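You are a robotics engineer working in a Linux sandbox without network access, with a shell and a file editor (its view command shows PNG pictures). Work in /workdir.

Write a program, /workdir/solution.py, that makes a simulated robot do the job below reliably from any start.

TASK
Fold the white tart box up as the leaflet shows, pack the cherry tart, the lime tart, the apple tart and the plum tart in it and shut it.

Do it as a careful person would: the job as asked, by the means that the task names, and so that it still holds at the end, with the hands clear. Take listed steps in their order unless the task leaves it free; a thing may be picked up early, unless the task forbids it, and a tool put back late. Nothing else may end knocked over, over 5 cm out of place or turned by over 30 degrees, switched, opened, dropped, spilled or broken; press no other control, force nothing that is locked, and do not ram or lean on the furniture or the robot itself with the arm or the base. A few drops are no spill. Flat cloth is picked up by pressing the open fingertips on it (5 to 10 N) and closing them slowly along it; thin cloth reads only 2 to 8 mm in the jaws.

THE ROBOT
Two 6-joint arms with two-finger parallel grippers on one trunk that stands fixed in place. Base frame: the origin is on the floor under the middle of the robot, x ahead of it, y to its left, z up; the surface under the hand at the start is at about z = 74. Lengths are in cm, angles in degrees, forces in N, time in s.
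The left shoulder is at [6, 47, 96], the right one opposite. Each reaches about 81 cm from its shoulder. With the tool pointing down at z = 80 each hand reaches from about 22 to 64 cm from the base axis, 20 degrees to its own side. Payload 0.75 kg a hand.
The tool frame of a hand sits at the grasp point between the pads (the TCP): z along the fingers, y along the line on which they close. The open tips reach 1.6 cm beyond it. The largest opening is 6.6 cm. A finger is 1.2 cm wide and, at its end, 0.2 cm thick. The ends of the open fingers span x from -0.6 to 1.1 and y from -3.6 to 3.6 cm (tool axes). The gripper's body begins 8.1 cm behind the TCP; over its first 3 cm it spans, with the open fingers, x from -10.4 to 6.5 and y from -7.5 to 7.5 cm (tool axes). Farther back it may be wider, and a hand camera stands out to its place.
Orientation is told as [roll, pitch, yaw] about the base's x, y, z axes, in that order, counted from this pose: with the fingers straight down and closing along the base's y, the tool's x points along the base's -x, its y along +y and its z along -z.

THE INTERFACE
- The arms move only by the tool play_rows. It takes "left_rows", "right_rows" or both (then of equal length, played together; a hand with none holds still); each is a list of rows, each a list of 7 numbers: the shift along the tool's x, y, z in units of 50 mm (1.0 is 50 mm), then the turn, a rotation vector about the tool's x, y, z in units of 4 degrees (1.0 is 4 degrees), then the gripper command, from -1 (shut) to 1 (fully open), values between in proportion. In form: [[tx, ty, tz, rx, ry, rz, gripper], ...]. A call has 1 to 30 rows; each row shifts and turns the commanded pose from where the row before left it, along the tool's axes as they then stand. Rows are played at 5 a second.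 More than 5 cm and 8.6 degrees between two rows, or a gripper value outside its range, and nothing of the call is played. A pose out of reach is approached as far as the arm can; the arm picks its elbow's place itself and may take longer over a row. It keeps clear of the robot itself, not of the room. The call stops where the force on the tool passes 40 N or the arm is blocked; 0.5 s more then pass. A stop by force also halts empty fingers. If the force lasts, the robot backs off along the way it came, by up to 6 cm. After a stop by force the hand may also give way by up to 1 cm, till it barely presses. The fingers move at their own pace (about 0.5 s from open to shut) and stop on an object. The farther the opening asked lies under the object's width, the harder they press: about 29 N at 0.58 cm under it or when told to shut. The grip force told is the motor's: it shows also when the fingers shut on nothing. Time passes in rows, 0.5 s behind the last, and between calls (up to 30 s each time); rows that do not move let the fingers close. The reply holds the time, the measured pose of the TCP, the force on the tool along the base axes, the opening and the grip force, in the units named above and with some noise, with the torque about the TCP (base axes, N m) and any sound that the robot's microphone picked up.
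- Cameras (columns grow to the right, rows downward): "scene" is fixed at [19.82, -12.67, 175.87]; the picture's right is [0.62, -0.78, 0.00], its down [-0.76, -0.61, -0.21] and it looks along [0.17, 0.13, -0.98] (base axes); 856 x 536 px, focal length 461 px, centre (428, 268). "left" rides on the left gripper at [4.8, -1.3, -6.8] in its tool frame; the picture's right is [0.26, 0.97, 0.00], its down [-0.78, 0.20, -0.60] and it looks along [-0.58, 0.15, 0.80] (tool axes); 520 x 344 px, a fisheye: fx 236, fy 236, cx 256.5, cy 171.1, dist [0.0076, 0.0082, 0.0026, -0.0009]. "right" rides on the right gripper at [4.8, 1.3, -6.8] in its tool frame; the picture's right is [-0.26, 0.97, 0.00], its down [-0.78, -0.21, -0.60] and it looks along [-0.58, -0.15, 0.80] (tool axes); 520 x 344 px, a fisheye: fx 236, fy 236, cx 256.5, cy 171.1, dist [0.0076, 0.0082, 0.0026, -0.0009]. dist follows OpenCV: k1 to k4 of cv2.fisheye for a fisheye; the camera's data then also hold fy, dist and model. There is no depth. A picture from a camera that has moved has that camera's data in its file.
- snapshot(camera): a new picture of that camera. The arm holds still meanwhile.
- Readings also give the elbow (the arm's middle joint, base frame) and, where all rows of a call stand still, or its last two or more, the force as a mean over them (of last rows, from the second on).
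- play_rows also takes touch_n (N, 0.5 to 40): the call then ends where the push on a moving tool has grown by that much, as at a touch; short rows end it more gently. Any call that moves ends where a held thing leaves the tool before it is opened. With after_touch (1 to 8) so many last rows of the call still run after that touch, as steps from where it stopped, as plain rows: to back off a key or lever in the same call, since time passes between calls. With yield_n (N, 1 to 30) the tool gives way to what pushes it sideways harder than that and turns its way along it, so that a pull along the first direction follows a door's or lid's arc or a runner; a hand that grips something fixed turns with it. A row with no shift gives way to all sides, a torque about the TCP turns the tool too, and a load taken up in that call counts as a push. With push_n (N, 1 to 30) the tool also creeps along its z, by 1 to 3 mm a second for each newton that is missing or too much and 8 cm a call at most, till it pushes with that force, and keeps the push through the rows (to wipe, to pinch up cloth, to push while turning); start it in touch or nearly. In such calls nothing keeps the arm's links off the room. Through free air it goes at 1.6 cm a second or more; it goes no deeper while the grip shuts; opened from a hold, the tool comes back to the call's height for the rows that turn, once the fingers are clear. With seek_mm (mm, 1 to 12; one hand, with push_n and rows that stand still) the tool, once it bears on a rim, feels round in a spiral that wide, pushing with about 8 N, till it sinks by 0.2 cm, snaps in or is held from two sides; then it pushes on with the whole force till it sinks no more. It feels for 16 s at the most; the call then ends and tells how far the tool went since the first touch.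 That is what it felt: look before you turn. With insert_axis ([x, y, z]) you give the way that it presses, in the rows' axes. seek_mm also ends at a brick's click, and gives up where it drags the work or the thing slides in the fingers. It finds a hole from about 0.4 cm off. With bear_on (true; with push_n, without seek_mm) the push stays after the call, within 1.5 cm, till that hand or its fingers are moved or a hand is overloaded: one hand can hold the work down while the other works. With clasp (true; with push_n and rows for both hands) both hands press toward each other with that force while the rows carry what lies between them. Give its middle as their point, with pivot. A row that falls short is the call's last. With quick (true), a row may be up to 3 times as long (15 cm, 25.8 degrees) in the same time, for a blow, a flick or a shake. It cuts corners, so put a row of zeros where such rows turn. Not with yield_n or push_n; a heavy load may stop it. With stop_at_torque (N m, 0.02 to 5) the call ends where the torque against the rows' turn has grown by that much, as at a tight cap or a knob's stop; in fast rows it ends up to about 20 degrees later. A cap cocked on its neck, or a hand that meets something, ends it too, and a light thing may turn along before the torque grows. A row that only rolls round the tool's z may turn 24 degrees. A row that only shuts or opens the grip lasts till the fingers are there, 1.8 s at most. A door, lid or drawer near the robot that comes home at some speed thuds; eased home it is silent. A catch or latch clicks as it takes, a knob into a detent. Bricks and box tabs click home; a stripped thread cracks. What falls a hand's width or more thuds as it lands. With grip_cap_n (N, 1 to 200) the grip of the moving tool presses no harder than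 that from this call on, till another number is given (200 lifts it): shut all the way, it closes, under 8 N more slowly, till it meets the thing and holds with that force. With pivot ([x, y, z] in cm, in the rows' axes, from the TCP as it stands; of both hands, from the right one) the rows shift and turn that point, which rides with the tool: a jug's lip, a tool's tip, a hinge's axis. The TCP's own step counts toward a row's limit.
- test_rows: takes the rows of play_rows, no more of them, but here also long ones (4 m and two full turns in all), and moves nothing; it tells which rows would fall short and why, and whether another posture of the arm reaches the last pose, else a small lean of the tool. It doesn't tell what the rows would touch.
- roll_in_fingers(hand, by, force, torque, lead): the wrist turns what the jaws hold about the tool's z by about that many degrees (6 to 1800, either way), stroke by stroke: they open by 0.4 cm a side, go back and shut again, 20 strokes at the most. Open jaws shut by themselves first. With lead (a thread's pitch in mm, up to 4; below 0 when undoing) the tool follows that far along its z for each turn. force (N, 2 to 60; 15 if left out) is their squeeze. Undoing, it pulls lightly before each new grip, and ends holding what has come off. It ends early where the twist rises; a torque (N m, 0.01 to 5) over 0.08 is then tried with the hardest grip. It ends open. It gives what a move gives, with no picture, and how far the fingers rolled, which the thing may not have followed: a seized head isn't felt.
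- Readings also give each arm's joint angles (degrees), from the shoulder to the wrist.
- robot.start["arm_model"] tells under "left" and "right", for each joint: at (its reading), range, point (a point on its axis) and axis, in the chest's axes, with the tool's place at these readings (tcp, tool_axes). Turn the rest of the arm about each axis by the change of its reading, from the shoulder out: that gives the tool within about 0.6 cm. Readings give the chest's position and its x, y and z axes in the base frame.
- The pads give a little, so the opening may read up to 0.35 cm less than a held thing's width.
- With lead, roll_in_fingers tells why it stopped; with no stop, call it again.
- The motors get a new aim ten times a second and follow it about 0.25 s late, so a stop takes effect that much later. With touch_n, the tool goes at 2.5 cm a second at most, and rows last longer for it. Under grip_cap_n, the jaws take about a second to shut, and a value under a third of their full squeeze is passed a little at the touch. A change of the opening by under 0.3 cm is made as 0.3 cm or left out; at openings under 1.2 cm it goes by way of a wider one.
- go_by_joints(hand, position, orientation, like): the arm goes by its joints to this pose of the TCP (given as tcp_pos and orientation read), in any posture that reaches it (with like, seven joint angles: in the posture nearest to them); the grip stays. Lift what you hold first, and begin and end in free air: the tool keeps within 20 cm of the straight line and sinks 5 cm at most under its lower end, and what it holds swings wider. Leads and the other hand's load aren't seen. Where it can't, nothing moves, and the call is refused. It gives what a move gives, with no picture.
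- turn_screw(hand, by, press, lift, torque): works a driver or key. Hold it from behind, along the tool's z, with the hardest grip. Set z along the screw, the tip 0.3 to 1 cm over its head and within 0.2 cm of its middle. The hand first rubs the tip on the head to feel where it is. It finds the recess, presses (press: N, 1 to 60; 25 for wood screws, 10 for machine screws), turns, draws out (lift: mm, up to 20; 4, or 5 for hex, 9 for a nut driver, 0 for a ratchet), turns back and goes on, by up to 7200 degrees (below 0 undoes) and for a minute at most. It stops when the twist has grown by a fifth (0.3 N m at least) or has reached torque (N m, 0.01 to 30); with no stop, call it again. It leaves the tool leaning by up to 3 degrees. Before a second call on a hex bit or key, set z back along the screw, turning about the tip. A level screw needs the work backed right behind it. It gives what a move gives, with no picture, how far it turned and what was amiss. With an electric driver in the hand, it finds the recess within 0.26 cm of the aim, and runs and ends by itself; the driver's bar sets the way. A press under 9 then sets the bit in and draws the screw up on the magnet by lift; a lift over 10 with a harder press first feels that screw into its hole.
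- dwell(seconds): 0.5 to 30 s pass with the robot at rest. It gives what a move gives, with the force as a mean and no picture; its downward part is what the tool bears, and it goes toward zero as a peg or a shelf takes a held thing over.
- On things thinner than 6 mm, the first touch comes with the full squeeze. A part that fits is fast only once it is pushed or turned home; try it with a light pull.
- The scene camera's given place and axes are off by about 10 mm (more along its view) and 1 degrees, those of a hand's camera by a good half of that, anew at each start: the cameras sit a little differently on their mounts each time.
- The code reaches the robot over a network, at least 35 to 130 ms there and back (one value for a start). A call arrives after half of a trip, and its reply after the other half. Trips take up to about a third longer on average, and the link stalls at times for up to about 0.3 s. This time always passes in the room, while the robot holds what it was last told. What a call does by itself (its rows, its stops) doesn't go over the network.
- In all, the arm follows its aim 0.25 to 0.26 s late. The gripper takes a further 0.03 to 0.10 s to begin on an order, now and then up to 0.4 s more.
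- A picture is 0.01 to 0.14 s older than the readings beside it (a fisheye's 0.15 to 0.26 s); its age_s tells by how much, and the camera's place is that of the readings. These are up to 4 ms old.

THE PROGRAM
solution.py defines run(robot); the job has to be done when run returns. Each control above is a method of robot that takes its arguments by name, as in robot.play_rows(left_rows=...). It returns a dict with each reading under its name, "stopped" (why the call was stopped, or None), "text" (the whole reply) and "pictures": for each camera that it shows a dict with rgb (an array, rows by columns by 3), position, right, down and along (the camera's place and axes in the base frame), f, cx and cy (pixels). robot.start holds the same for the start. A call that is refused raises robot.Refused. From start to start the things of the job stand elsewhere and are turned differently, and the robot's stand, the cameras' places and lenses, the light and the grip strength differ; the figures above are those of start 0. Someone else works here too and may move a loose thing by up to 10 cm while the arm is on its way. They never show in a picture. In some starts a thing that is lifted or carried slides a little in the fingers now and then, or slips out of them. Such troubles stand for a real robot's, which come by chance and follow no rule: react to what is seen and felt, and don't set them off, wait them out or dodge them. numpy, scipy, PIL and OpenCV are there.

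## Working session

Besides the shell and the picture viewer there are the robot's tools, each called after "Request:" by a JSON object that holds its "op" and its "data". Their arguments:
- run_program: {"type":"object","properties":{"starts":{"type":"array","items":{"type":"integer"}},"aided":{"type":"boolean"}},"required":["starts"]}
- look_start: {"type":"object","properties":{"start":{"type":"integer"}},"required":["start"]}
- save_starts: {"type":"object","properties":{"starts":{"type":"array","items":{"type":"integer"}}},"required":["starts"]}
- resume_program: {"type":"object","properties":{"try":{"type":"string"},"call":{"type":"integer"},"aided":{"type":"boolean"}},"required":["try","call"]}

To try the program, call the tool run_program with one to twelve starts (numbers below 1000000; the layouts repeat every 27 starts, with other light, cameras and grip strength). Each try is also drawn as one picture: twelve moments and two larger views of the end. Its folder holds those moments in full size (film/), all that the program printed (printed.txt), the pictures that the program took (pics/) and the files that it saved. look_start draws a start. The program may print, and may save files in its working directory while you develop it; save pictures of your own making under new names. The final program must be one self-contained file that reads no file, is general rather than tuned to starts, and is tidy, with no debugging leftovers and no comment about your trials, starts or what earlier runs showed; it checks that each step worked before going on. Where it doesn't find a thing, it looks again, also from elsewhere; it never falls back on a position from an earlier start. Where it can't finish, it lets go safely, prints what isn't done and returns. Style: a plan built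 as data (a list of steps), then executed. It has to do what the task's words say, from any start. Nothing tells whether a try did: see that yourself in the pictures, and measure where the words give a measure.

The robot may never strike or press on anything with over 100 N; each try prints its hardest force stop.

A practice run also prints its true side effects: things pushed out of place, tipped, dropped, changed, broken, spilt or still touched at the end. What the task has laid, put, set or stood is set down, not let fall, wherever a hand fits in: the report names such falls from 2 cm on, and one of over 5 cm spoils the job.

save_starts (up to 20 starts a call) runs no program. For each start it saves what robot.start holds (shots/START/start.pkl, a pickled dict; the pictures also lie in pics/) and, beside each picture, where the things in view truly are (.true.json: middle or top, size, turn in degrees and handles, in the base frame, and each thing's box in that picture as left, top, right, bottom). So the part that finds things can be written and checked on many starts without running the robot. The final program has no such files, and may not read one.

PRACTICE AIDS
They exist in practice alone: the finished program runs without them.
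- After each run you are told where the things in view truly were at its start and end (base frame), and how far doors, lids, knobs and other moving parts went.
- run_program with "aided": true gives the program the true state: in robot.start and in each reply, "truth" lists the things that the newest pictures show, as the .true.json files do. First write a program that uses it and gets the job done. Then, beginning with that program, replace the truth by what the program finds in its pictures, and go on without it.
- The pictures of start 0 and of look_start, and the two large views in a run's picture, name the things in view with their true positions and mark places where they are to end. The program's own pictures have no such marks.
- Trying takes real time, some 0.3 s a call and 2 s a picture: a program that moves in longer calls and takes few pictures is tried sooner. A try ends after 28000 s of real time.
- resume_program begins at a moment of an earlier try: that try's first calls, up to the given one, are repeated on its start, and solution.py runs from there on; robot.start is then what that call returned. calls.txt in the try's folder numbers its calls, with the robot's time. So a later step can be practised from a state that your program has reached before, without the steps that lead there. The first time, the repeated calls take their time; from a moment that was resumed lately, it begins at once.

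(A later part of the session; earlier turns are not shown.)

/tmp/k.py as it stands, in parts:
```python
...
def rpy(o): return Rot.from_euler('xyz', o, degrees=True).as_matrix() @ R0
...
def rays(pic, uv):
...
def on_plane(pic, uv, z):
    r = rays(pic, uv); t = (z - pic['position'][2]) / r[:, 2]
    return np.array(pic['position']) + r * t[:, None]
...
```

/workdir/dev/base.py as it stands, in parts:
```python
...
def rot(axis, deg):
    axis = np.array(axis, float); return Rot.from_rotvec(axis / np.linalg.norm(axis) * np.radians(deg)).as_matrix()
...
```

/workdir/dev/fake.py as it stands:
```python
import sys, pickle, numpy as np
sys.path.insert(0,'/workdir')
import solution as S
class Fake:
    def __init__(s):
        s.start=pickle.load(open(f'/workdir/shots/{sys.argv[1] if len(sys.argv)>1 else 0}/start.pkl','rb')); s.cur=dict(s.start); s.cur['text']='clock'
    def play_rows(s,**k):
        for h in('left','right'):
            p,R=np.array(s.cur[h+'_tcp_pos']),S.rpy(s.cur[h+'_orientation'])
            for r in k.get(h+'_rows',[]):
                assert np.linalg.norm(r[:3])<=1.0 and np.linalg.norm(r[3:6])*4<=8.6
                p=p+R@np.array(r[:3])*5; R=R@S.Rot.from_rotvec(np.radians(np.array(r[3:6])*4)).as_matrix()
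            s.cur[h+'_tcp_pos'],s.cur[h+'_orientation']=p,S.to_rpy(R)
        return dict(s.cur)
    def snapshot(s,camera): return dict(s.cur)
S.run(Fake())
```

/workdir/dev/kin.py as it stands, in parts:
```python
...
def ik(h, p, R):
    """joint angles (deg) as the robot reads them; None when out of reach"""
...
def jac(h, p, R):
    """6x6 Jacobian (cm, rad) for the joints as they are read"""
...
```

Request:
{"op": "run_program", "data": {"starts": [0]}}

```text
start 0: the program ran to its end; ended at 40 s after 28 calls; force stops 16, the hardest at 59 N; side effects: none; picture: runs/011_start0/film.png
truly, at the start (base frame, cm): white tart box middle [47.6, 12.5, 74.1], turned -176.0 degrees; cherry tart middle [43.9, 37.9, 74.9], turned -152.0 degrees; white tart box inside top [47.6, 12.4, 74.3], turned -176.0 degrees; lime tart middle [33.6, -30.4, 74.9], turned -63.0 degrees; apple tart middle [30.5, 34.5, 74.9], turned -79.0 degrees; plum tart middle [58.9, -30.3, 74.9], turned -46.0 degrees; white tart box right lid wing middle [39.5, -9.4, 74.1], turned to 0.0 degrees (shut 90.0, open 0.0); white tart box right front ear middle [36.1, 22.5, 74.1], turned to -0.0 degrees (shut 90.0, open 0.0); white tart box front wall middle [46.8, 23.2, 74.1], turned to -0.0 degrees (shut 90.0, open 0.0); white tart box wall top middle [46.6, 26.1, 74.1], turned to -0.0 degrees (shut 90.0, open 0.0); white tart box right back ear middle [37.7, 1.1, 74.1], turned to 0.0 degrees (shut 90.0, open 0.0); white tart box inner wall middle [46.4, 29.0, 74.1], turned to -0.0 degrees (shut 90.0, open 0.0); white tart box right side middle [36.9, 11.7, 74.1], turned to -0.0 degrees (shut 90.0, open 0.0); white tart box lid middle [49.1, -8.3, 74.1], turned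 to 0.0 degrees (shut 90.0, open 0.0); white tart box back wall middle [48.4, 1.8, 74.1], turned to -0.0 degrees (shut 90.0, open 0.0); white tart box lid flap middle [49.9, -18.0, 74.1], turned to 0.0 degrees (shut 90.0, open 0.0)
truly, at the end (base frame, cm): white tart box middle [47.6, 12.5, 74.1], turned -176.0 degrees; cherry tart middle [43.9, 37.9, 74.9], turned -152.0 degrees; white tart box inside top [47.6, 12.4, 74.3], turned -176.0 degrees; lime tart middle [33.6, -30.4, 74.9], turned -63.0 degrees; apple tart middle [30.5, 34.5, 74.9], turned -79.0 degrees; plum tart middle [58.9, -30.3, 74.9], turned -46.0 degrees; press spindle middle [52.8, 47.0, 78.3], turned -90.0 degrees; drain bung middle [46.8, 47.0, 77.1], turned -90.0 degrees; spindle holder middle [49.8, 47.0, 75.2], turned -90.0 degrees; white tart box inner wall middle [46.4, 29.0, 74.1], turned to -0.0 degrees (shut 90.0, open 0.0); basket handle middle [55.3, -41.9, 80.6], turned 0.0 degrees; white tart box wall top middle [46.6, 26.1, 74.1], turned to -0.0 degrees (shut 90.0, open 0.0); white tart box left front ear middle [57.5, 24.1, 74.1], turned to -0.0 degrees (shut 90.0, open 0.0); white tart box lid flap middle [49.9, -18.0, 74.1], turned to 0.0 degrees (shut 90.0, open 0.0); white tart box front wall middle [46.8, 23.2, 74.1], turned to -0.0 degrees (shut 90.0, open 0.0); basket handle middle [55.1, -46.2, 80.6], turned 0.0 degrees
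truly, parts that move: white tart box right lid wing turns from 90 (shut) to 0 (open) degrees: 0 at the start, 0 to 0 on the way, 0 at the end; white tart box right front ear turns from 90 (shut) to 0 (open) degrees: -0 at the start, -0 to -0 on the way, -0 at the end; white tart box front wall turns from 90 (shut) to 0 (open) degrees: -0 at the start, -0 to -0 on the way, -0 at the end; white tart box wall top turns from 90 (shut) to 0 (open) degrees: -0 at the start, -0 to -0 on the way, -0 at the end; white tart box right back ear turns from 90 (shut) to 0 (open) degrees: 0 at the start, 0 to 0 on the way, 0 at the end; white tart box inner wall turns from 90 (shut) to 0 (open) degrees: -0 at the start, -0 to -0 on the way, -0 at the end; white tart box right side turns from 90 (shut) to 0 (open) degrees: -0 at the start, -0 to -0 on the way, -0 at the end; white tart box lid turns from 90 (shut) to 0 (open) degrees: 0 at the start, 0 to 0 on the way, 0 at the end
(the readings are from after the stop); the commanded pose is now the measured one
   !! ['stops so far: 15, the hardest at 59 N', 'stopped in row 4 (left hand): the force on the tool passed its limit at 46 N (the readings are from after the stop); the commanded pose is now the measured one']
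[24] t=34.0 left cmd [54.65 36.65 75.93] [  7.  -31.6 -70.1] got [54.65 36.65 75.93] [7.0, -31.6, -70.1] F [1.0, -0.4, 0.9] w 0.2 gf 0.1 stop stopped in row 4 (left hand): the force on the tool passed its limit at 46 N (the readings are from after the stop); the commanded pose is now the measured one
[24] t=34.0 right cmd [ 46.61 -32.08  76.32] [-10.2 -37.8  81.8] got [ 46.61 -32.08  76.32] [-10.2, -37.8, 81.8] F [-2.4, -3.5, 7.9] w 0.08 gf 2.4 stop stopped in row 4 (left hand): the force on the tool passed its limit at 46 N (the readings are from after the stop); the commanded pose is now the measured one
   !! ['stops so far: 16, the hardest at 59 N', 'stopped in row 4 (right hand): the force on the tool passed its limit at 42 N (the readings are from after the stop); the commanded pose is now the measured one']
[25] t=35.2 left cmd [54.69 36.74 75.86] [  7.4 -31.7 -70.7] got [54.69 36.74 75.86] [7.4, -31.7, -70.7] F [-2.2, 2.2, 5.5] w 0.0 gf 22.8 stop stopped in row 4 (right hand): the force on the tool passed its limit at 42 N (the readings are from after the stop); the commanded pose is now the measured one
[25] t=35.2 right cmd [ 46.63 -32.07  76.3 ] [-10.1 -37.7  81.3] got [ 46.63 -32.07  76.3 ] [-10.1, -37.7, 81.3] F [-3.6, -4.0, 7.3] w 0.08 gf 2.2 stop stopped in row 4 (right hand): the force on the tool passed its limit at 42 N (the readings are from after the stop); the commanded pose is now the measured one
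   !! ['stops so far: 16, the hardest at 59 N']
[26] t=36.8 left cmd [53.6  36.69 73.89] [  4.98 -29.62 -70.  ] got [54.73 36.72 75.84] [7.1, -31.1, -70.3] F [-7.5, 1.6, 18.2] w 0.0 gf 22.9 stop None
[26] t=36.8 right cmd [ 44.69 -31.86  73.81] [ -5.72 -34.59  80.  ] got [ 46.65 -32.02  76.22] [-9.4, -37.2, 80.6] F [-8.1, -6.1, 31.6] w 0.0 gf 0.1 stop None
   !! ['stops so far: 16, the hardest at 59 N']
[27] t=38.3 left cmd [53.6  36.69 74.89] [  4.98 -29.62 -70.  ] got [54.67 36.71 75.88] [6.9, -30.6, -70.1] F [3.6, -0.6, 6.2] w 0.0 gf 22.6 stop None
[27] t=38.3 right cmd [ 44.69 -31.86  74.81] [ -5.72 -34.59  80.  ] got [ 46.52 -31.95  76.26] [-9.0, -36.1, 80.4] F [5.9, 0.3, 10.7] w 0.0 gf 0.1 stop None
   !! ['stops so far: 16, the hardest at 59 N']
```

```bash
cd /workdir/dev; cat base.py kin.py > /tmp/k.py; cat >> /tmp/k.py <<'EOF'
log=pickle.load(open(f'/workdir/runs/011_start0/log.pkl','rb'))
data=[]
for i,(cmd,L) in enumerate(log):
    if L['stopped']: continue
    for h in('left','right'):
        data.append((i,h,cmd[h],np.array(L[h+'_tcp_pos']),rpy(L[h+'_orientation']),L[h+'_wrist_force'],L[h+'_torque']))
import re
for run in ('004_start0','008_start0','009_start0'):
    for l in open(f'/workdir/runs/{run}/printed.txt'):
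        m=re.match(r'\[(\d+)\] t=\S+ (\w+) cmd \[(.*?)\] \[(.*?)\] got \[(.*?)\] \[(.*?)\] F \[(.*?)\]',l)
        if m:
            f=lambda s: np.array([float(x) for x in s.replace(',',' ').split()])
            data.append((run[:3],m[2],(f(m[3]),rpy(f(m[4]))),f(m[5]),rpy(f(m[6])),f(m[7]),None))
D=[];T=[]
for i,h,cmd,p,R,F,M in data:
    if np.linalg.norm(F)<11: continue
    J=jac(h,p,R)
    e=np.r_[cmd[0]-p,Rot.from_matrix(cmd[1]@R.T).as_rotvec()]
    d=np.degrees(np.linalg.solve(J,e)); Jm=J.copy(); Jm[:3]/=100
    t=-Jm.T@np.r_[F,np.cross(R[:,2]*.016,F)]
    print(i,h,d,t,F,M); D.append(d);T.append(t)
D=np.array(D);T=np.array(T)
print((D*T).sum(0)/(D*D).sum(0))
EOF
python3 /tmp/k.py
```

```text
2 left [-0.17  1.13  0.45 -0.61 -1.17 -0.02] [ 0.24  6.01  1.33  0.03 -0.45  0.  ] [-6.0, 1.9, 14.9] [0.09, 0.37, 0.03]
2 right [-0.35  1.44  0.46 -1.16 -1.2   0.32] [ 0.21  6.93  1.48  0.05 -0.6   0.  ] [-5.8, -3.0, 19.6] [-0.11, 0.41, -0.02]
3 left [-0.13  2.15  0.32 -0.7  -1.86  0.09] [-0.33 10.19  0.23 -0.08 -1.97  0.  ] [-17.0, 3.3, 28.2] [0.14, 0.6, 0.01]
3 right [-0.36  2.57  0.39 -1.   -2.07  0.18] [ 0.11 11.43  0.74  0.02 -1.94 -0.  ] [-14.5, -6.4, 34.9] [-0.25, 0.78, 0.0]
11 left [-0.16  1.65  0.29 -0.41 -0.05  0.22] [-0.45  7.06  1.06 -0.1  -0.76  0.  ] [-9.1, 1.2, 18.1] [0.05, 0.19, 0.0]
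11 right [-0.54  2.28 -0.   -0.31 -0.72  0.44] [-0.81  9.3  -0.85 -0.18 -2.34 -0.  ] [-16.7, -5.0, 30.6] [0.0, 0.32, 0.09]
12 right [-0.56  0.83  0.12 -0.27  0.38  0.46] [-0.86  5.11  0.86 -0.19 -0.54 -0.  ] [-5.9, -0.3, 14.8] [0.02, 0.13, 0.06]
25 left [ 0.25  1.87  0.61 -0.73 -0.29 -0.14] [-0.04  7.39  1.64 -0.47 -1.31 -0.  ] [-7.5, 1.6, 18.2] [0.01, 0.03, -0.02]
25 right [ 1.06  2.28  1.1  -1.95 -1.18  0.81] [ 1.22 11.6   3.01 -0.77 -2.52  0.  ] [-8.1, -6.1, 31.6] [0.08, 0.07, 0.07]
26 right [ 0.52  1.02  1.41 -2.12  0.01  1.1 ] [ 0.82  5.78  4.86 -1.15 -0.23 -0.  ] [5.9, 0.3, 10.7] [-0.01, -0.15, -0.01]
004 right [-0.16  0.65  0.23 -0.01 -0.55 -0.36] [-0.72  2.59 -0.13 -0.11 -0.8   0.  ] [-6.4 -6.4  6.4] None
004 right [-0.19  0.82  0.48  0.24 -0.47 -0.69] [-1.28  4.27  0.92 -0.27 -0.54  0.  ] [-6.8 -5.6  8.7] None
004 right [-0.2   1.03  0.71  0.43 -0.56 -0.94] [-0.7   4.56  0.98 -0.21 -0.5  -0.  ] [-6.6 -6.7  9.3] None
004 left [-0.07  1.18 -0.06 -0.07 -0.98  0.76] [-0.23  5.22 -1.51 -0.35 -2.46  0.  ] [-9.5  9.7 18.5] None
004 right [-0.18  1.09  1.17  0.4  -0.69 -0.93] [-1.31  6.34  2.   -0.37 -0.3   0.  ] [-7.4 -6.3 11.9] None
004 left [-1.47  0.85 -0.79  0.25 -1.17 -0.12] [-1.47  4.15 -3.04 -0.95 -2.09 -0.  ] [-14.4  10.9  17.4] None
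004 left [-1.86  0.97 -0.73 -0.08 -0.87  0.2 ] [-2.09  4.34 -3.01 -0.98 -1.89  0.  ] [-15.9  10.5  17.8] None
004 left [-2.11  0.89 -0.46 -0.15 -0.66  0.2 ] [-2.31  3.95 -2.08 -0.73 -1.32 -0.  ] [-13.9   7.6  15.1] None
004 left [-2.39  0.8  -0.27 -0.1  -0.56  0.12] [-2.9   3.75 -1.76 -0.69 -0.9   0.  ] [-14.2   6.   13.9] None
008 right [-0.36  1.61  2.05 -0.46 -0.52 -1.18] [ 0.2  10.67  6.11 -0.73  1.48  0.  ] [-0.1 -0.6 15.4] None
008 left [-0.87  0.66 -0.48 -0.59 -0.52  0.56] [-0.83  1.03 -2.29 -0.78 -0.97  0.  ] [-8.2  6.3  6.3] None
008 left [-1.24  0.71 -0.51 -0.88 -0.44  0.6 ] [-1.16  1.57 -2.38 -0.82 -1.1   0.  ] [-9.7  6.9  8. ] None
009 left [-1.66  0.6  -0.76 -0.16 -0.98 -0.02] [-1.76  0.91 -4.41 -1.01 -2.49 -0.  ] [-13.7   9.5   9.2] None
[1.12 4.66 3.1  0.41 1.31 0.  ]
```

```bash
cd /workdir/dev; cat base.py kin.py > /tmp/k.py; cat >> /tmp/k.py <<'EOF'
for s in (1,2,3,4):
  log=pickle.load(open(f'/workdir/runs/010_start{s}/log.pkl','rb'))
  for h in('left','right'):
    D=[];S=[];prev=None;Q=[]
    for cmd,L in log:
        p,R=np.array(L[h+'_tcp_pos']),rpy(L[h+'_orientation'])
        q=ik(h,p,R)[0]; qc=ik(h,*cmd[h])[0]
        if prev is not None:
            D.append(qc-q); S.append(np.sign(q-prev)*(abs(q-prev)>.3)); Q.append(q)
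        prev=q
    D=np.array(D);S=np.array(S)
    up=np.array([D[S[:,j]>0,j].mean() for j in range(6)]); dn=np.array([D[S[:,j]<0,j].mean() for j in range(6)])
    sd=np.array([np.r_[D[S[:,j]>0,j]-up[j],D[S[:,j]<0,j]-dn[j]].std() for j in range(6)])
    print(s,h,'band',(up-dn)/2,'bias',(up+dn)/2,'sd',sd)
EOF
python3 /tmp/k.py
```

```text
1 left band [0.24 0.61 0.44 0.21 0.12 0.32] bias [-0.12 -0.14 -0.12 -0.61  0.03  0.24] sd [0.1  0.13 0.16 0.41 0.23 0.43]
1 right band [0.2  0.5  0.39 0.09 0.1  0.25] bias [-0.05 -0.14 -0.02 -0.27 -0.2   0.07] sd [0.1  0.16 0.24 0.45 0.22 0.51]
2 left band [0.22 0.62 0.47 0.05 0.14 0.23] bias [-0.06 -0.24  0.03 -0.11 -0.12  0.02] sd [0.08 0.17 0.13 0.41 0.19 0.41]
2 right band [ 0.25  0.53  0.37 -0.03  0.06  0.17] bias [ 0.03 -0.05 -0.13 -0.81 -0.09  0.45] sd [0.05 0.1  0.19 0.39 0.21 0.44]
3 left band [ 0.29  0.59  0.35  0.21 -0.02  0.46] bias [-0.08 -0.24 -0.05  0.    0.05 -0.24] sd [0.08 0.19 0.23 0.26 0.27 0.38]
3 right band [0.23 0.57 0.36 0.2  0.14 0.36] bias [ 0.04 -0.02 -0.18 -0.62  0.07  0.46] sd [0.13 0.13 0.21 0.31 0.26 0.38]
4 left band [0.33 0.53 0.33 0.11 0.01 0.43] bias [-0.06 -0.28 -0.01 -0.81 -0.14  0.33] sd [0.15 0.2  0.24 0.42 0.27 0.37]
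4 right band [0.3  0.56 0.45 0.08 0.15 0.37] bias [ 0.01 -0.12 -0.11 -0.01 -0.09  0.02] sd [0.1  0.19 0.31 0.31 0.23 0.41]
```

```bash
cd /workdir/dev && cat > bot.py <<'EOF'
STIFF = np.radians(1) / np.array([1.2, 4.3, 3.2, .45, 1.2, .3]) / 100   # rad per N cm
BAND = np.radians([.24, .52, .38, .15, .1, .25])
def unit(v): v = np.array(v, float); return v / np.linalg.norm(v)
def tool(z, y):
    z = unit(z); y = np.array(y, float); y = unit(y - z * (y @ z))
    return np.c_[np.cross(y, z), y, z]
def lean(az, tilt):
    a, t = np.radians(az), np.radians(tilt)
    return np.array([np.cos(a) * np.sin(t), np.sin(a) * np.sin(t), -np.cos(t)])
def heading(az): return np.array([np.cos(np.radians(az)), np.sin(np.radians(az)), 0])
def expm(v): return Rot.from_rotvec(v).as_matrix()
def logm(R): return Rot.from_matrix(R).as_rotvec()
def W_(p, R, tip=(0, 0, 1.6), w=None, F=(0, 0, 0), n=1):
    return dict(p=np.array(p, float) - R @ np.array(tip, float), R=R, tip=np.array(tip, float), w=w, F=np.array(F, float), n=n)
class Hand:
    def __init__(s, name, L):
        s.name = name; s.width = L[name + '_width']; s.trim = np.zeros(6); s.slack = np.zeros(6); s.sync(L)
    def sync(s, L):
        s.read(L); s.aim = s.want = (s.p, s.R); s.F = np.zeros(3)
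    def read(s, L): s.p, s.R = np.array(L[s.name + '_tcp_pos'], float), rpy(L[s.name + '_orientation'])
    def rows(s, way, step, turn):
        out = []
        for w in way:
            p0, R0_ = s.want; F0 = s.F; tip = w['tip']
            t0, t1 = p0 + R0_ @ tip, w['p'] + w['R'] @ tip
            rv = logm(R0_.T @ w['R'])
            n = max(w['n'], int(np.ceil(np.linalg.norm(t1 - t0) / step)), int(np.ceil(np.degrees(np.linalg.norm(rv)) / turn)))
            if w['w'] is not None: s.width = w['w']
            q0 = ik(s.name, p0, R0_)
            for i in range(1, n + 1):
                R = R0_ @ expm(rv * i / n); p = t0 + (t1 - t0) * i / n - R @ tip; F = F0 + (w['F'] - F0) * i / n
                q = ik(s.name, p, R)
                if q is None or q[1] > 60. or q[0][1] > 69 or q[0][4] > 124 or abs(q[0][5]) > 172 or q[0][4] < 8: print('   !!REACH', s.name, p, q)
                if q0 is not None: s.slack = np.clip(s.slack + (q[0] - q0[0]) / .12, -1, 1)
                q0 = q
                J = jac(s.name, p, R)
                d = J @ (STIFF * (J.T @ np.r_[F, np.cross(R @ tip, F)]) + BAND * s.slack + s.trim)
                ap, aR = p + d[:3], expm(d[3:]) @ R
                dp, dr = s.aim[1].T @ (ap - s.aim[0]), np.degrees(logm(s.aim[1].T @ aR))
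                k = max(1, np.linalg.norm(dp) / 4.95, np.linalg.norm(dr) / 8.5); dp, dr = dp / k, dr / k
                out.append([*(dp / 5), *(dr / 4), float(np.clip(s.width / 3.3 - 1, -1, 1))])
                s.aim = (s.aim[0] + s.aim[1] @ dp, s.aim[1] @ expm(np.radians(dr)))
            s.want = (w['p'], w['R']); s.F = w['F']; s.tip = tip
        return out
class Bot:
    def __init__(s, robot, state=None):
        s.r = robot; s.last = robot.start; s.n = 0; s.saved = {}
        s.h = {h: Hand(h, s.last) for h in ('left', 'right')}
        if state:
            s.n = state[1]
            for h, d in pickle.load(open(f'/workdir/runs/{state[0]}/state.pkl', 'rb'))[state[1]].items(): s.h[h].__dict__.update(d)
    def save(s):
        s.saved[s.n] = {h: dict(s.h[h].__dict__) for h in s.h}; pickle.dump(s.saved, open('state.pkl', 'wb'))
    def go(s, left=None, right=None, step=3.5, turn=7., hold=0, verbose=True, **kw):
        plans = {h: s.h[h].rows(w, step, turn) for h, w in (('left', left), ('right', right)) if w}
        n = max(len(p) for p in plans.values()) + hold
        for p in plans.values(): p.extend([[0] * 6 + [p[-1][6]]] * (n - len(p)))
        for i in range(0, n, 30):
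            s.last = s.r.play_rows(**{h + '_rows': [[float(v) for v in r] for r in p[i:i + 30]] for h, p in plans.items()}, **kw)
            s.n += 1
            extra = [l for l in s.last['text'].split('\n') if not l.startswith(('clock', 'left_', 'right_', 'chest', 'left joints', 'right joints', 'stops so'))]
            if extra: print('   !!', extra)
            if s.last['stopped']: break
        for h in s.h: s.h[h].read(s.last)
        for h in plans:
            if verbose: s.show(h)
            if s.last['stopped']: s.h[h].sync(s.last)
        s.save()
        return s.last
    def settle(s, h):
        """take the standing error of a hand in free air into its trim"""
        H = s.h[h]; e = np.r_[H.want[0] - H.p, logm(H.want[1] @ H.R.T)]
        H.trim = H.trim + np.linalg.solve(jac(h, *H.want), e)
    frame = (np.zeros(3), np.eye(3))
    def show(s, h):
        L = s.last; H = s.h[h]; c, B = s.frame
        f = lambda p, R: B.T @ (p + R @ H.tip - c)
        print(f"[{s.n}] t={L['clock']:.1f} {h[0]} want {f(*H.want)} got {f(H.p, H.R)} drot {np.degrees(logm(H.R @ H.want[1].T)).round(1)} F {(B.T @ L[h+'_wrist_force']).round(1)} w {L[h+'_width']} gf {L[h+'_finger_force']}")
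    def snap(s, cam):
        r = s.r.snapshot(camera=cam); s.n += 1; s.save()
        s.truth = r.get('truth')
        return r['pictures'][cam]
    def status(s, cams=('scene',)):
        T = {}
        for c in cams:
            s.snap(c)
            for t in s.truth or []: T[t['name']] = t
        b = T.get('white tart box')
        print(f'   [{s.n}] TRUTH', b and (b['centre'], b['yaw'], b['tilt']), {n[15:]: t['now'] for n, t in T.items() if 'now' in t and n.startswith('white') and abs(t['now']) > 0.3})
        return T
EOF
cat > e8.py <<'EOF'
def run(robot):
    b = Bot(robot)
    c = np.array([47.6, 12.5, 74.]); B = rot([0,0,1], 4); b.frame = (c, B)
    W = lambda u, v, z=0: c + B @ np.array([u, v, z])
    Rr = tool(lean(70, 40), heading(160)); tr = [.6, 0, 1.6]
    Rl = tool(lean(4, 20), B @ [1, 0, 0]); tl = [0, -2.2, 1.6]
    L = lambda u, z, F=(0, 0, 0), n=1: W_(W(u, 1, z), Rl, tl, 4.3, B @ F, n)
    b.go(left=[L(-16, 12), L(-15, 2)], right=[W_(W(1, -5, 10), Rr, tr, 6.6), W_(W(1, -5, 3), Rr, tr)], hold=1)
    b.settle('left'); b.settle('right')
    b.go(left=[L(-15, .15, n=4)], right=[W_(W(1, -5, 1.5), Rr, tr, n=3), W_(W(1, -5, 1.5), Rr, tr, F=[0, 0, -16], n=3)], hold=1)
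    b.go(left=[L(-13.1, .1, (0, 0, -1), 4), L(-12.9, .1, (10, 0, -1), 3)], hold=1)
    b.status(('left',))
    def arc(a, f=10, n=2):
        ca, sa = np.cos(np.radians(a)), np.sin(np.radians(a))
        return L(-7.75 - 5.15 * ca, .1 + 5.15 * sa, (f * ca + 1.5 * sa, 0, -f * sa + 1.5 * ca), n)
    for aa in [(5, 10), (20, 30), (45, 60), (75, 90)]:
        b.go(left=[arc(a) for a in aa], hold=1); b.status(('left',))
    b.go(left=[arc(90, 0), L(-8, 9, n=3)], hold=1); b.status(('left',))
    robot.dwell(seconds=3); b.n += 1; b.status(('scene',))
EOF
cat > mk.sh <<'EOF'
#!/bin/bash
cd /workdir/dev; cat base.py kin.py bot.py $1 > ../solution.py; python3 fake.py ${2:-0} | grep '!!'; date
EOF
chmod +x mk.sh; sed -i 's/    def snapshot(s,camera)/    def dwell(s,seconds): return dict(s.cur)\n    def snapshot(s,camera)/' fake.py; ./mk.sh e8.py
```

```text
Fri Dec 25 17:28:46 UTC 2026
```

Request:
{"op": "run_program", "data": {"starts": [0], "aided": true}}

```text
start 0: the program ran to its end; ended at 20 s after 16 calls; force stops 0; side effects: tart box is still touched; picture: runs/012_start0/film.png
truly, at the start (base frame, cm): white tart box middle [47.6, 12.5, 74.1], turned -176.0 degrees; cherry tart middle [43.9, 37.9, 74.9], turned -152.0 degrees; white tart box inside top [47.6, 12.4, 74.3], turned -176.0 degrees; lime tart middle [33.6, -30.4, 74.9], turned -63.0 degrees; apple tart middle [30.5, 34.5, 74.9], turned -79.0 degrees; plum tart middle [58.9, -30.3, 74.9], turned -46.0 degrees; white tart box right lid wing middle [39.5, -9.4, 74.1], turned to 0.0 degrees (shut 90.0, open 0.0); white tart box right front ear middle [36.1, 22.5, 74.1], turned to -0.0 degrees (shut 90.0, open 0.0); white tart box front wall middle [46.8, 23.2, 74.1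], turned to -0.0 degrees (shut 90.0, open 0.0); white tart box wall top middle [46.6, 26.1, 74.1], turned to -0.0 degrees (shut 90.0, open 0.0); white tart box right back ear middle [37.7, 1.1, 74.1], turned to 0.0 degrees (shut 90.0, open 0.0); white tart box inner wall middle [46.4, 29.0, 74.1], turned to -0.0 degrees (shut 90.0, open 0.0); white tart box right side middle [36.9, 11.7, 74.1], turned to -0.0 degrees (shut 90.0, open 0.0); white tart box lid middle [49.1, -8.3, 74.1], turned to 0.0 degrees (shut 90.0, open 0.0); white tart box back wall middle [48.4, 1.8, 74.1], turned to -0.0 degrees (shut 90.0, open 0.0); white tart box lid flap middle [49.9, -18.0, 74.1], turned to 0.0 degrees (shut 90.0, open 0.0)
truly, at the end (base frame, cm): white tart box middle [48.3, 12.0, 74.1], turned -179.0 degrees; cherry tart middle [43.9, 37.9, 74.9], turned -152.0 degrees; white tart box inside top [48.3, 11.9, 74.3], turned -179.0 degrees; lime tart middle [33.6, -30.4, 74.9], turned -63.0 degrees; apple tart middle [30.5, 34.5, 74.9], turned -79.0 degrees; plum tart middle [58.9, -30.3, 74.9], turned -46.0 degrees; white tart box back wall middle [48.4, 1.3, 74.1], turned to 0.1 degrees (shut 90.0, open 0.0); white tart box right side middle [37.6, 11.9, 74.2], turned to 0.3 degrees (shut 90.0, open 0.0); white tart box left side middle [59.0, 12.1, 74.2], turned to 0.1 degrees (shut 90.0, open 0.0); white tart box left back ear middle [59.1, 1.5, 74.2], turned to 0.1 degrees (shut 90.0, open 0.0); white tart box right back ear middle [37.7, 1.2, 74.2], turned to 0.1 degrees (shut 90.0, open 0.0); white tart box right front ear middle [37.5, 22.7, 74.2], turned to 0.0 degrees (shut 90.0, open 0.0); white tart box front wall middle [48.2, 22.8, 74.2], turned to 0.4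 degrees (shut 90.0, open 0.0); white tart box lid middle [48.5, -8.9, 74.2], turned to -0.1 degrees (shut 90.0, open 0.0); white tart box wall top middle [48.2, 25.6, 74.2], turned to -0.0 degrees (shut 90.0, open 0.0); white tart box left front ear middle [58.9, 22.9, 74.2], turned to -0.0 degrees (shut 90.0, open 0.0)
truly, parts that move: white tart box right lid wing turns from 90 (shut) to 0 (open) degrees: 0 at the start, 0 to 0 on the way, 0 at the end; white tart box right front ear turns from 90 (shut) to 0 (open) degrees: -0 at the start, -0 to -0 on the way, 0 at the end; white tart box front wall turns from 90 (shut) to 0 (open) degrees: -0 at the start, -0 to 0.4 on the way, 0.4 at the end; white tart box wall top turns from 90 (shut) to 0 (open) degrees: -0 at the start, -0 to -0 on the way, -0 at the end; white tart box right back ear turns from 90 (shut) to 0 (open) degrees: 0 at the start, 0 to 0.1 on the way, 0.1 at the end; white tart box inner wall turns from 90 (shut) to 0 (open) degrees: -0 at the start, -0 to -0 on the way, -0 at the end; white tart box right side turns from 90 (shut) to 0 (open) degrees: -0 at the start, -0 to 0.3 on the way, 0.3 at the end; white tart box lid turns from 90 (shut) to 0 (open) degrees: 0 at the start, -0.1 to 0 on the way, -0.1 at the end
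[1] t=4.0 l want [-15.   1.   2.] got [-14.73   1.19   1.99] drot [ 0.3 -0.3 -0. ] F [ 0.2 -1.5  2.4] w 4.29 gf 0.2
[1] t=4.0 r want [ 1. -5.  3.] got [ 0.9  -5.05  2.4 ] drot [-0.6  0.7 -0.1] F [-7.  -6.8  2.4] w 6.59 gf 0.2
[2] t=5.9 l want [-15.     1.     0.15] got [-14.81   1.12   0.13] drot [ 0.  -0.1  0.4] F [-0.2  0.1  2.8] w 4.29 gf 0.0
[2] t=5.9 r want [ 1.  -5.   1.5] got [ 1.03 -4.89  1.49] drot [-0.1 -0.1  0.2] F [-0.6  0.9 17.5] w 6.59 gf 0.1
[3] t=8.1 l want [-12.9   1.    0.1] got [-12.12   1.27   0.16] drot [ 0.7 -1.  -0.4] F [-10.9   5.    2.1] w 4.45 gf 4.1
   [4] TRUTH ([48.3, 12.1, 74.1], -179.0, 0) {'front wall': 0.4}
[5] t=9.7 l want [-12.82   1.     0.99] got [-9.95  1.93  1.47] drot [ 0.1 -2.1  1.3] F [ 1.3 -1.2 -2.8] w 4.29 gf 0.1
   [6] TRUTH ([48.3, 12.0, 74.1], -179.0, 0) {'front wall': 0.4}
[7] t=11.3 l want [-12.21   1.     2.67] got [-9.94  2.24  2.61] drot [ 0.9 -1.3  1. ] F [-0.6 -0.5 -4.4] w 4.29 gf 0.0
   [8] TRUTH ([48.3, 12.0, 74.1], -179.0, 0) {'front wall': 0.4}
[9] t=12.9 l want [-10.33   1.     4.56] got [-9.27  2.37  3.75] drot [1.4 0.1 1. ] F [-1.3  0.4 -2.2] w 4.29 gf 0.1
   [10] TRUTH ([48.3, 12.0, 74.1], -179.0, 0) {'front wall': 0.4}
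[11] t=14.5 l want [-7.75  1.    5.25] got [-8.24  1.8   3.95] drot [1.4 1.6 0.6] F [-3.4  4.3  1.1] w 4.29 gf 0.0
   [12] TRUTH ([48.3, 12.0, 74.1], -179.0, 0) {'front wall': 0.4}
[13] t=16.5 l want [-8.  1.  9.] got [-8.3   0.84  8.65] drot [ 0.1  0.4 -0.2] F [ 1.2 -0.3 -2.7] w 4.29 gf 0.0
   [14] TRUTH ([48.3, 12.0, 74.1], -179.0, 0) {'front wall': 0.4}
   [16] TRUTH ([48.3, 12.0, 74.1], -179.0, 0) {'front wall': 0.4}
```

```bash
cd /workdir/dev; cat base.py > /tmp/k.py; cat >> /tmp/k.py <<'EOF'
def tri(obs):
    A=np.zeros((3,3));b=np.zeros(3)
    for s,px in obs:
        p=pickle.load(open(f'../shots/{s}/start.pkl','rb'))['pictures']['scene']; r=rays(p,[px])[0]; r/=np.linalg.norm(r)
        M=np.eye(3)-np.outer(r,r); A+=M; b+=M@p['position']
    return np.linalg.solve(A,b)
print('front-left corner', tri([(0,(168,160)),(4,(2,110))]))
print('front-right', tri([(1,(1535-856,206)),(20,(0,0))][:1]+[(19,((1436-642)*856/642,(492-402)*536/402))]))
for z in (60,65,70,74,80,83):
    print(z,[on_plane(pickle.load(open(f'../shots/{s}/start.pkl','rb'))['pictures']['scene'],[px],z)[0][:2] for s,px in [(0,(350,330)),(1,(1400-856,358)),(2,(500,980-536)),(4,(200,1380-1072)),(5,(1300-856,1463-1072)),(16,((860-642)*4/3,300*4/3))]])
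EOF
python3 /tmp/k.py
```

```text
front-left corner [ 17.72  33.3  113.3 ]
front-right [  6.13   2.46 161.06]
60 [array([14.95,  8.4 ]), array([ 20.42, -26.42]), array([13.66, -6.42]), array([12.34, 17.71]), array([ 22.37, -12.11]), array([ 17.99, -20.44])]
65 [array([15.16,  7.49]), array([ 19.88, -24.66]), array([13.78, -5.86]), array([12.94, 15.66]), array([ 21.59, -12.03]), array([ 18.74, -22.27])]
70 [array([15.37,  6.58]), array([ 19.35, -22.89]), array([13.9, -5.3]), array([13.55, 13.61]), array([ 20.8 , -11.96]), array([ 19.49, -24.1 ])]
74 [array([15.54,  5.85]), array([ 18.92, -21.48]), array([13.99, -4.85]), array([14.04, 11.98]), array([ 20.17, -11.9 ]), array([ 20.09, -25.57])]
80 [array([15.79,  4.76]), array([ 18.28, -19.36]), array([14.13, -4.18]), array([14.76,  9.52]), array([ 19.22, -11.81]), array([ 20.98, -27.76])]
83 [array([15.91,  4.22]), array([ 17.96, -18.3 ]), array([14.2 , -3.84]), array([15.13,  8.29]), array([ 18.75, -11.76]), array([ 21.43, -28.86])]
```

View /workdir/runs/012_start0/film.png

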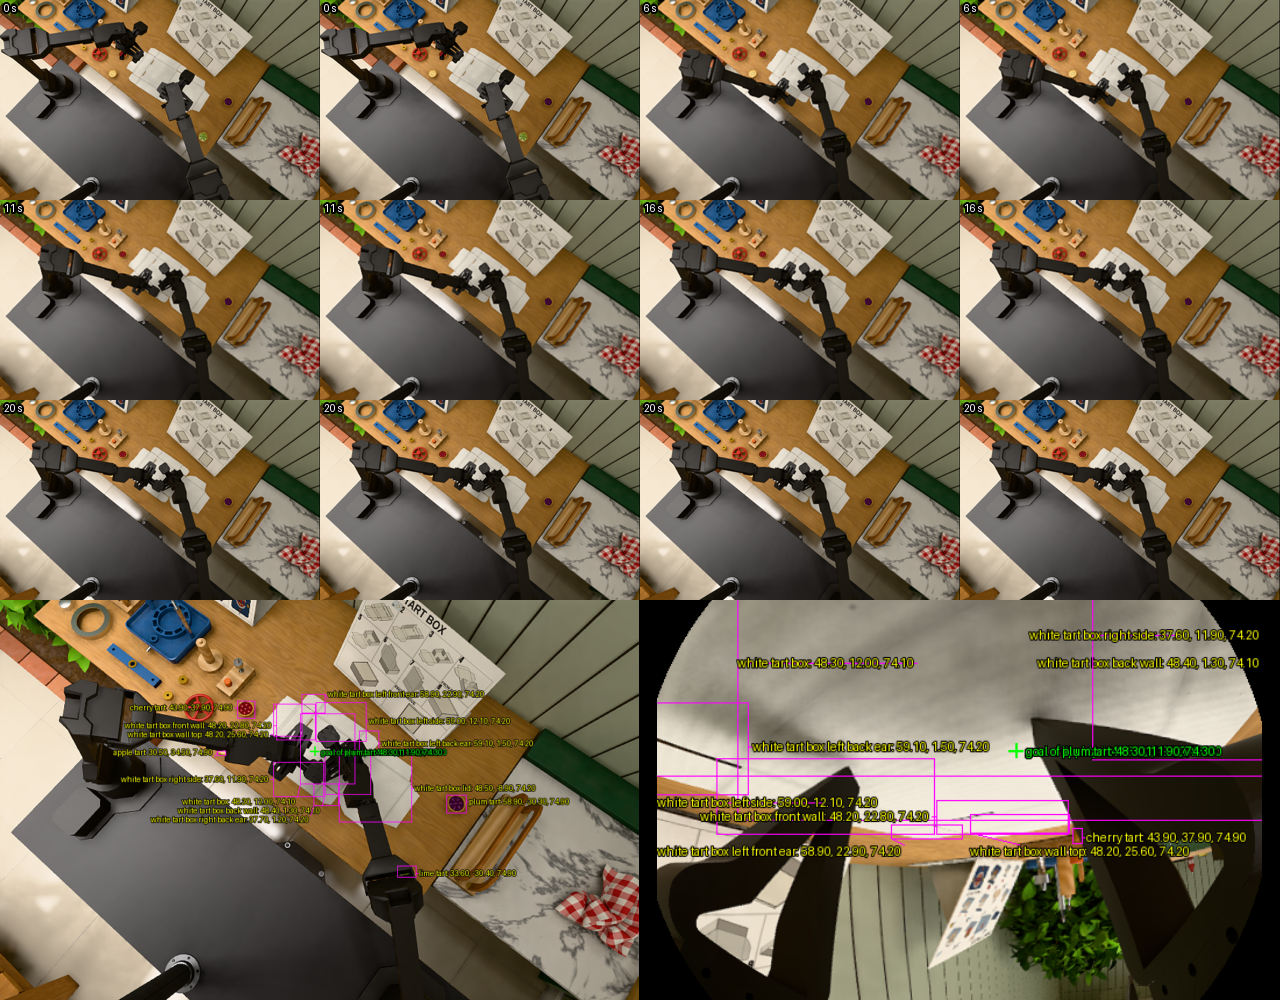

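```bash
cd /workdir/dev; python3 -c "
from base import *
p=pickle.load(open('../shots/0/start.pkl','rb'))['pictures']['scene']
print(on_plane(p,[(230,168),(385,295),(490,378),(302,197)],74))"
cat > e9.py <<'EOF'
def run(robot):
    b = Bot(robot, ('012_start0', 2))
    c = np.array([47.6, 12.5, 74.]); B = rot([0,0,1], 4); b.frame = (c, B)
    W = lambda u, v, z=0: c + B @ np.array([u, v, z])
    Rr = tool(lean(70, 40), heading(160)); tr = [.6, 0, 1.6]
    Rl = tool(lean(4, 20), B @ [1, 0, 0]); tl = [0, -2.2, 1.6]
    L = lambda u, z, F=(0, 0, 0), n=1: W_(W(u, 3, z), Rl, tl, 4.3, B @ F, n)
    b.go(left=[L(-16, 5), L(-26, 8)])
    b.go(right=[W_(W(1, -5, 1.5), Rr, tr, F=[-2, 0, -8], n=2), W_(W(-10, -5, 1.2), Rr, tr, F=[-3, 0, -8], n=10), W_(W(-10, -5, 1.2), Rr, tr, F=[0, 0, -12], n=2)], hold=1)
    b.status(('scene', 'left'))
EOF
./mk.sh e9.py >/dev/null
```

```text
[[ 26.75  53.08  74.  ]
 [ 26.32   4.82  74.  ]
 [ 26.56 -24.36  74.  ]
 [ 32.    34.84  74.  ]]
```

Request:
{"op": "resume_program", "data": {"try": "012_start0", "call": 2, "aided": true}}

```text
start 0: the program ran to its end; ended at 11 s after 4 calls; force stops 0; side effects: tart box is still touched; picture: runs/013_start0/film.png
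truly, at the start (base frame, cm): white tart box middle [47.6, 12.5, 74.1], turned -176.0 degrees; cherry tart middle [43.9, 37.9, 74.9], turned -152.0 degrees; white tart box inside top [47.6, 12.4, 74.3], turned -176.0 degrees; lime tart middle [33.6, -30.4, 74.9], turned -63.0 degrees; apple tart middle [30.5, 34.5, 74.9], turned -79.0 degrees; plum tart middle [58.9, -30.3, 74.9], turned -46.0 degrees; white tart box right lid wing middle [39.5, -9.4, 74.1], turned to 0.0 degrees (shut 90.0, open 0.0); white tart box right front ear middle [36.1, 22.5, 74.1], turned to -0.0 degrees (shut 90.0, open 0.0); white tart box front wall middle [46.8, 23.2, 74.1], turned to -0.0 degrees (shut 90.0, open 0.0); white tart box wall top middle [46.6, 26.1, 74.1], turned to -0.0 degrees (shut 90.0, open 0.0); white tart box right back ear middle [37.7, 1.1, 74.1], turned to 0.0 degrees (shut 90.0, open 0.0); white tart box inner wall middle [46.4, 29.0, 74.1], turned to -0.0 degrees (shut 90.0, open 0.0); white tart box right side middle [36.9, 11.7, 74.1], turned to -0.0 degrees (shut 90.0, open 0.0); white tart box lid middle [49.1, -8.3, 74.1], turned to 0.0 degrees (shut 90.0, open 0.0); white tart box back wall middle [48.4, 1.8, 74.1], turned to -0.0 degrees (shut 90.0, open 0.0); white tart box lid flap middle [49.9, -18.0, 74.1], turned to 0.0 degrees (shut 90.0, open 0.0)
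truly, at the end (base frame, cm): white tart box middle [38.0, 11.5, 74.1], turned -174.0 degrees; cherry tart middle [43.9, 37.9, 74.9], turned -152.0 degrees; white tart box inside top [38.0, 11.4, 74.3], turned -174.0 degrees; lime tart middle [33.6, -30.4, 74.9], turned -63.0 degrees; apple tart middle [30.5, 34.5, 74.9], turned -79.0 degrees; plum tart middle [58.9, -30.3, 74.9], turned -46.0 degrees; white tart box back wall middle [39.1, 0.9, 74.1], turned to 0.1 degrees (shut 90.0, open 0.0); white tart box right side middle [27.3, 10.5, 74.2], turned to 0.3 degrees (shut 90.0, open 0.0); white tart box right back ear middle [28.4, -0.2, 74.2], turned to 0.2 degrees (shut 90.0, open 0.0); white tart box right front ear middle [26.2, 21.2, 74.2], turned to -0.0 degrees (shut 90.0, open 0.0); white tart box left side middle [48.6, 12.6, 74.2], turned to 0.1 degrees (shut 90.0, open 0.0); white tart box left back ear middle [49.7, 2.0, 74.2], turned to 0.2 degrees (shut 90.0, open 0.0); white tart box lid middle [40.1, -9.3, 74.2], turned to -0.0 degrees (shut 90.0, open 0.0); white tart box front wall middle [36.9, 22.2, 74.2], turned to 0.2 degrees (shut 90.0, open 0.0); white tart box right lid wing middle [30.5, -10.6, 74.2], turned to 0.0 degrees (shut 90.0, open 0.0); white tart box wall top middle [36.6, 25.1, 74.2], turned to 0.0 degrees (shut 90.0, open 0.0)
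truly, parts that move: white tart box right lid wing turns from 90 (shut) to 0 (open) degrees: 0 at the start, 0 to 0 on the way, 0 at the end; white tart box right front ear turns from 90 (shut) to 0 (open) degrees: -0 at the start, -0 to -0 on the way, -0 at the end; white tart box front wall turns from 90 (shut) to 0 (open) degrees: -0 at the start, -0 to 0.2 on the way, 0.2 at the end; white tart box wall top turns from 90 (shut) to 0 (open) degrees: -0 at the start, -0 to -0 on the way, 0 at the end; white tart box right back ear turns from 90 (shut) to 0 (open) degrees: 0 at the start, 0 to 0.2 on the way, 0.2 at the end; white tart box inner wall turns from 90 (shut) to 0 (open) degrees: -0 at the start, -0 to -0 on the way, -0 at the end; white tart box right side turns from 90 (shut) to 0 (open) degrees: -0 at the start, -0 to 0.3 on the way, 0.3 at the end; white tart box lid turns from 90 (shut) to 0 (open) degrees: 0 at the start, 0 to 0 on the way, -0 at the end
[3] t=7.5 l want [-26.   3.   8.] got [-26.13   2.84   7.79] drot [ 0.1 -0.2 -0.2] F [ 0.9 -4.5 -1.6] w 4.29 gf 0.0
[4] t=11.1 r want [-10.   -5.    1.2] got [-9.4  -5.66  1.28] drot [-0.2 -0.3 -0.9] F [5.2 3.3 7.4] w 6.55 gf 0.1
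   [6] TRUTH ([38.0, 11.5, 74.1], -174.0, 0) {}
```

```bash
cd /workdir/dev; cat > e10.py <<'EOF'
def run(robot):
    b = Bot(robot, ('013_start0', 4))
    c = np.array([47.6, 12.5, 74.]); B = rot([0,0,1], 4)
    W = lambda u, v, z=0: c + B @ np.array([u, v, z])
    Rr = tool(lean(70, 40), heading(160)); tr = [.6, 0, 1.6]
    b.go(right=[W_(W(-10, -5, 1.2), Rr, tr, F=[-3, 0, -8], n=1), W_(W(-12.3, -5, 1.2), Rr, tr, F=[-3, 0, -8], n=4), W_(W(-12, -5, 1.2), Rr, tr, F=[0, 0, -14], n=2)], hold=1)
    T = b.status(('scene',)); t = T['white tart box']
    c = np.r_[t['centre'][:2], 74.]; B = rot([0, 0, 1], t['yaw'] + 180); b.frame = (c, B)
    Rl = tool(lean(t['yaw'] + 180, 45), B @ [1, 0, 0]); tl = [0, -3.3, 1.6]
    L = lambda u, z, F=(0, 0, 0), n=1: W_(W(u, 4, z), Rl, tl, 6.6, B @ F, n)
    b.go(left=[L(-15.5, 5), L(-15.5, -1.2), L(-12.3, -1.0, n=3)], hold=1); b.status(('left',))
    def arc(a, r=4., n=2):
        ca, sa = np.cos(np.radians(a)), np.sin(np.radians(a))
        return L(-8.15 - r * ca, r * sa, n=n)
    b.go(left=[arc(10), arc(20)], hold=1); b.status(('left',))
    b.go(left=[L(-15, 0, n=3)], hold=1); b.status(('left',))
    b.go(left=[L(-14.5, -1), L(-12.3, -1.0, n=2), arc(15), arc(30), arc(45)], hold=1); b.status(('left',))
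    b.go(left=[L(-15, 1, n=3)], hold=1); b.status(('left',))
EOF
./mk.sh e10.py >/dev/null
```

```text
Traceback (most recent call last):
  File "/workdir/dev/fake.py", line 17, in <module>
    S.run(Fake())
    ~~~~~^^^^^^^^
  File "/workdir/solution.py", line 149, in run
    T = b.status(('scene',)); t = T['white tart box']
                                  ~^^^^^^^^^^^^^^^^^^
KeyError: 'white tart box'
```

Request:
{"op": "resume_program", "data": {"try": "013_start0", "call": 4, "aided": true}}

```text
start 0: the program ran to its end; ended at 19 s after 12 calls; force stops 0; side effects: tart box is still touched; picture: runs/014_start0/film.png
truly, at the start (base frame, cm): white tart box middle [47.6, 12.5, 74.1], turned -176.0 degrees; cherry tart middle [43.9, 37.9, 74.9], turned -152.0 degrees; white tart box inside top [47.6, 12.4, 74.3], turned -176.0 degrees; lime tart middle [33.6, -30.4, 74.9], turned -63.0 degrees; apple tart middle [30.5, 34.5, 74.9], turned -79.0 degrees; plum tart middle [58.9, -30.3, 74.9], turned -46.0 degrees; white tart box right lid wing middle [39.5, -9.4, 74.1], turned to 0.0 degrees (shut 90.0, open 0.0); white tart box right front ear middle [36.1, 22.5, 74.1], turned to -0.0 degrees (shut 90.0, open 0.0); white tart box front wall middle [46.8, 23.2, 74.1], turned to -0.0 degrees (shut 90.0, open 0.0); white tart box wall top middle [46.6, 26.1, 74.1], turned to -0.0 degrees (shut 90.0, open 0.0); white tart box right back ear middle [37.7, 1.1, 74.1], turned to 0.0 degrees (shut 90.0, open 0.0); white tart box inner wall middle [46.4, 29.0, 74.1], turned to -0.0 degrees (shut 90.0, open 0.0); white tart box right side middle [36.9, 11.7, 74.1], turned to -0.0 degrees (shut 90.0, open 0.0); white tart box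 lid middle [49.1, -8.3, 74.1], turned to 0.0 degrees (shut 90.0, open 0.0); white tart box back wall middle [48.4, 1.8, 74.1], turned to -0.0 degrees (shut 90.0, open 0.0); white tart box lid flap middle [49.9, -18.0, 74.1], turned to 0.0 degrees (shut 90.0, open 0.0)
truly, at the end (base frame, cm): white tart box middle [35.7, 11.5, 74.1], turned -173.0 degrees; cherry tart middle [43.9, 37.9, 74.9], turned -152.0 degrees; white tart box inside top [35.7, 11.4, 74.3], turned -173.0 degrees; lime tart middle [33.6, -30.4, 74.9], turned -63.0 degrees; apple tart middle [30.5, 34.5, 74.9], turned -79.0 degrees; plum tart middle [58.9, -30.3, 74.9], turned -46.0 degrees; white tart box back wall middle [36.9, 0.9, 74.1], turned to 0.1 degrees (shut 90.0, open 0.0); white tart box right side middle [25.1, 10.3, 74.2], turned to 0.3 degrees (shut 90.0, open 0.0); white tart box right back ear middle [26.3, -0.3, 74.2], turned to 0.3 degrees (shut 90.0, open 0.0); white tart box right front ear middle [23.8, 21.0, 74.2], turned to -0.0 degrees (shut 90.0, open 0.0); white tart box left side middle [46.4, 12.8, 74.2], turned to 0.2 degrees (shut 90.0, open 0.0); white tart box left back ear middle [47.6, 2.2, 74.2], turned to 0.2 degrees (shut 90.0, open 0.0); white tart box lid middle [38.1, -9.3, 74.2], turned to -0.1 degrees (shut 90.0, open 0.0); white tart box front wall middle [34.5, 22.2, 74.2], turned to 0.2 degrees (shut 90.0, open 0.0); white tart box right lid wing middle [28.5, -10.7, 74.2], turned to 0.0 degrees (shut 90.0, open 0.0); white tart box wall top middle [34.2, 25.1, 74.2], turned to 0.0 degrees (shut 90.0, open 0.0)
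truly, parts that move: white tart box right lid wing turns from 90 (shut) to 0 (open) degrees: 0 at the start, 0 to 0 on the way, 0 at the end; white tart box right front ear turns from 90 (shut) to 0 (open) degrees: -0 at the start, -0 to -0 on the way, -0 at the end; white tart box front wall turns from 90 (shut) to 0 (open) degrees: -0 at the start, -0 to 0.2 on the way, 0.2 at the end; white tart box wall top turns from 90 (shut) to 0 (open) degrees: -0 at the start, -0 to -0 on the way, 0 at the end; white tart box right back ear turns from 90 (shut) to 0 (open) degrees: 0 at the start, 0 to 0.3 on the way, 0.3 at the end; white tart box inner wall turns from 90 (shut) to 0 (open) degrees: -0 at the start, -0 to -0 on the way, -0 at the end; white tart box right side turns from 90 (shut) to 0 (open) degrees: -0 at the start, -0 to 0.3 on the way, 0.3 at the end; white tart box lid turns from 90 (shut) to 0 (open) degrees: 0 at the start, -0.1 to 0 on the way, -0.1 at the end
[5] t=13.2 r want [35.98  6.68 75.2 ] got [36.25  6.18 75.21] drot [-0.3  0.  -0.3] F [-2.5 -5.1 17.5] w 6.59 gf 0.0
   [6] TRUTH ([35.7, 11.5, 74.1], -173.0, 0) {}
   !! ["left hand out of reach, approached as far as the arm can: row 2 (row 2: the arm would meet the robot's body; short by 0.3 cm and 4.0 degrees)"]
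[7] t=14.2 l want [-12.3   4.   -1. ] got [-14.54   3.71   7.22] drot [-1.9 15.1 -1.7] F [ 2.  -0.2 14.2] w 6.47 gf 0.1
   [8] TRUTH ([35.7, 11.5, 74.1], -173.0, 0) {}
[9] t=15.8 l want [-11.91   4.     1.37] got [-14.36   4.58   7.88] drot [ 0.1 15.9 -1.5] F [-0.5 -0.4 -3.7] w 6.59 gf 0.1
   [10] TRUTH ([35.7, 11.5, 74.1], -173.0, 0) {}
   !! ["left hand out of reach, approached as far as the arm can: row 2 (row 2: the arm would meet the robot's body; short by 1.2 cm and 0.0 degrees)"]
[11] t=16.9 l want [-15.   4.   0.] got [-15.25   4.27   7.89] drot [-0.8 15.5 -1.4] F [ 2.1 -2.8  1.5] w 6.55 gf 0.1
   [12] TRUTH ([35.7, 11.5, 74.1], -173.0, 0) {}
   !! ["left hand out of reach, approached as far as the arm can: row 1 (row 1: the arm would meet the robot's body; short by 1.2 cm and 0.0 degrees)"]
[13] t=17.6 l want [-10.98   4.     2.83] got [-15.26   4.27   7.89] drot [-0.8 15.5 -1.4] F [ 2.2 -2.8  1.4] w 6.55 gf 0.0
   [14] TRUTH ([35.7, 11.5, 74.1], -173.0, 0) {}
   !! ["left hand out of reach, approached as far as the arm can: row 1 (row 1: the arm would meet the robot's body; short by 2.0 cm and 1.0 degrees)"]
[15] t=18.5 l want [-15.   4.   1.] got [-15.26   4.27   7.89] drot [-0.8 15.4 -1.4] F [ 1.6 -2.7  2.2] w 6.55 gf 0.1
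   [16] TRUTH ([35.7, 11.5, 74.1], -173.0, 0) {}
```

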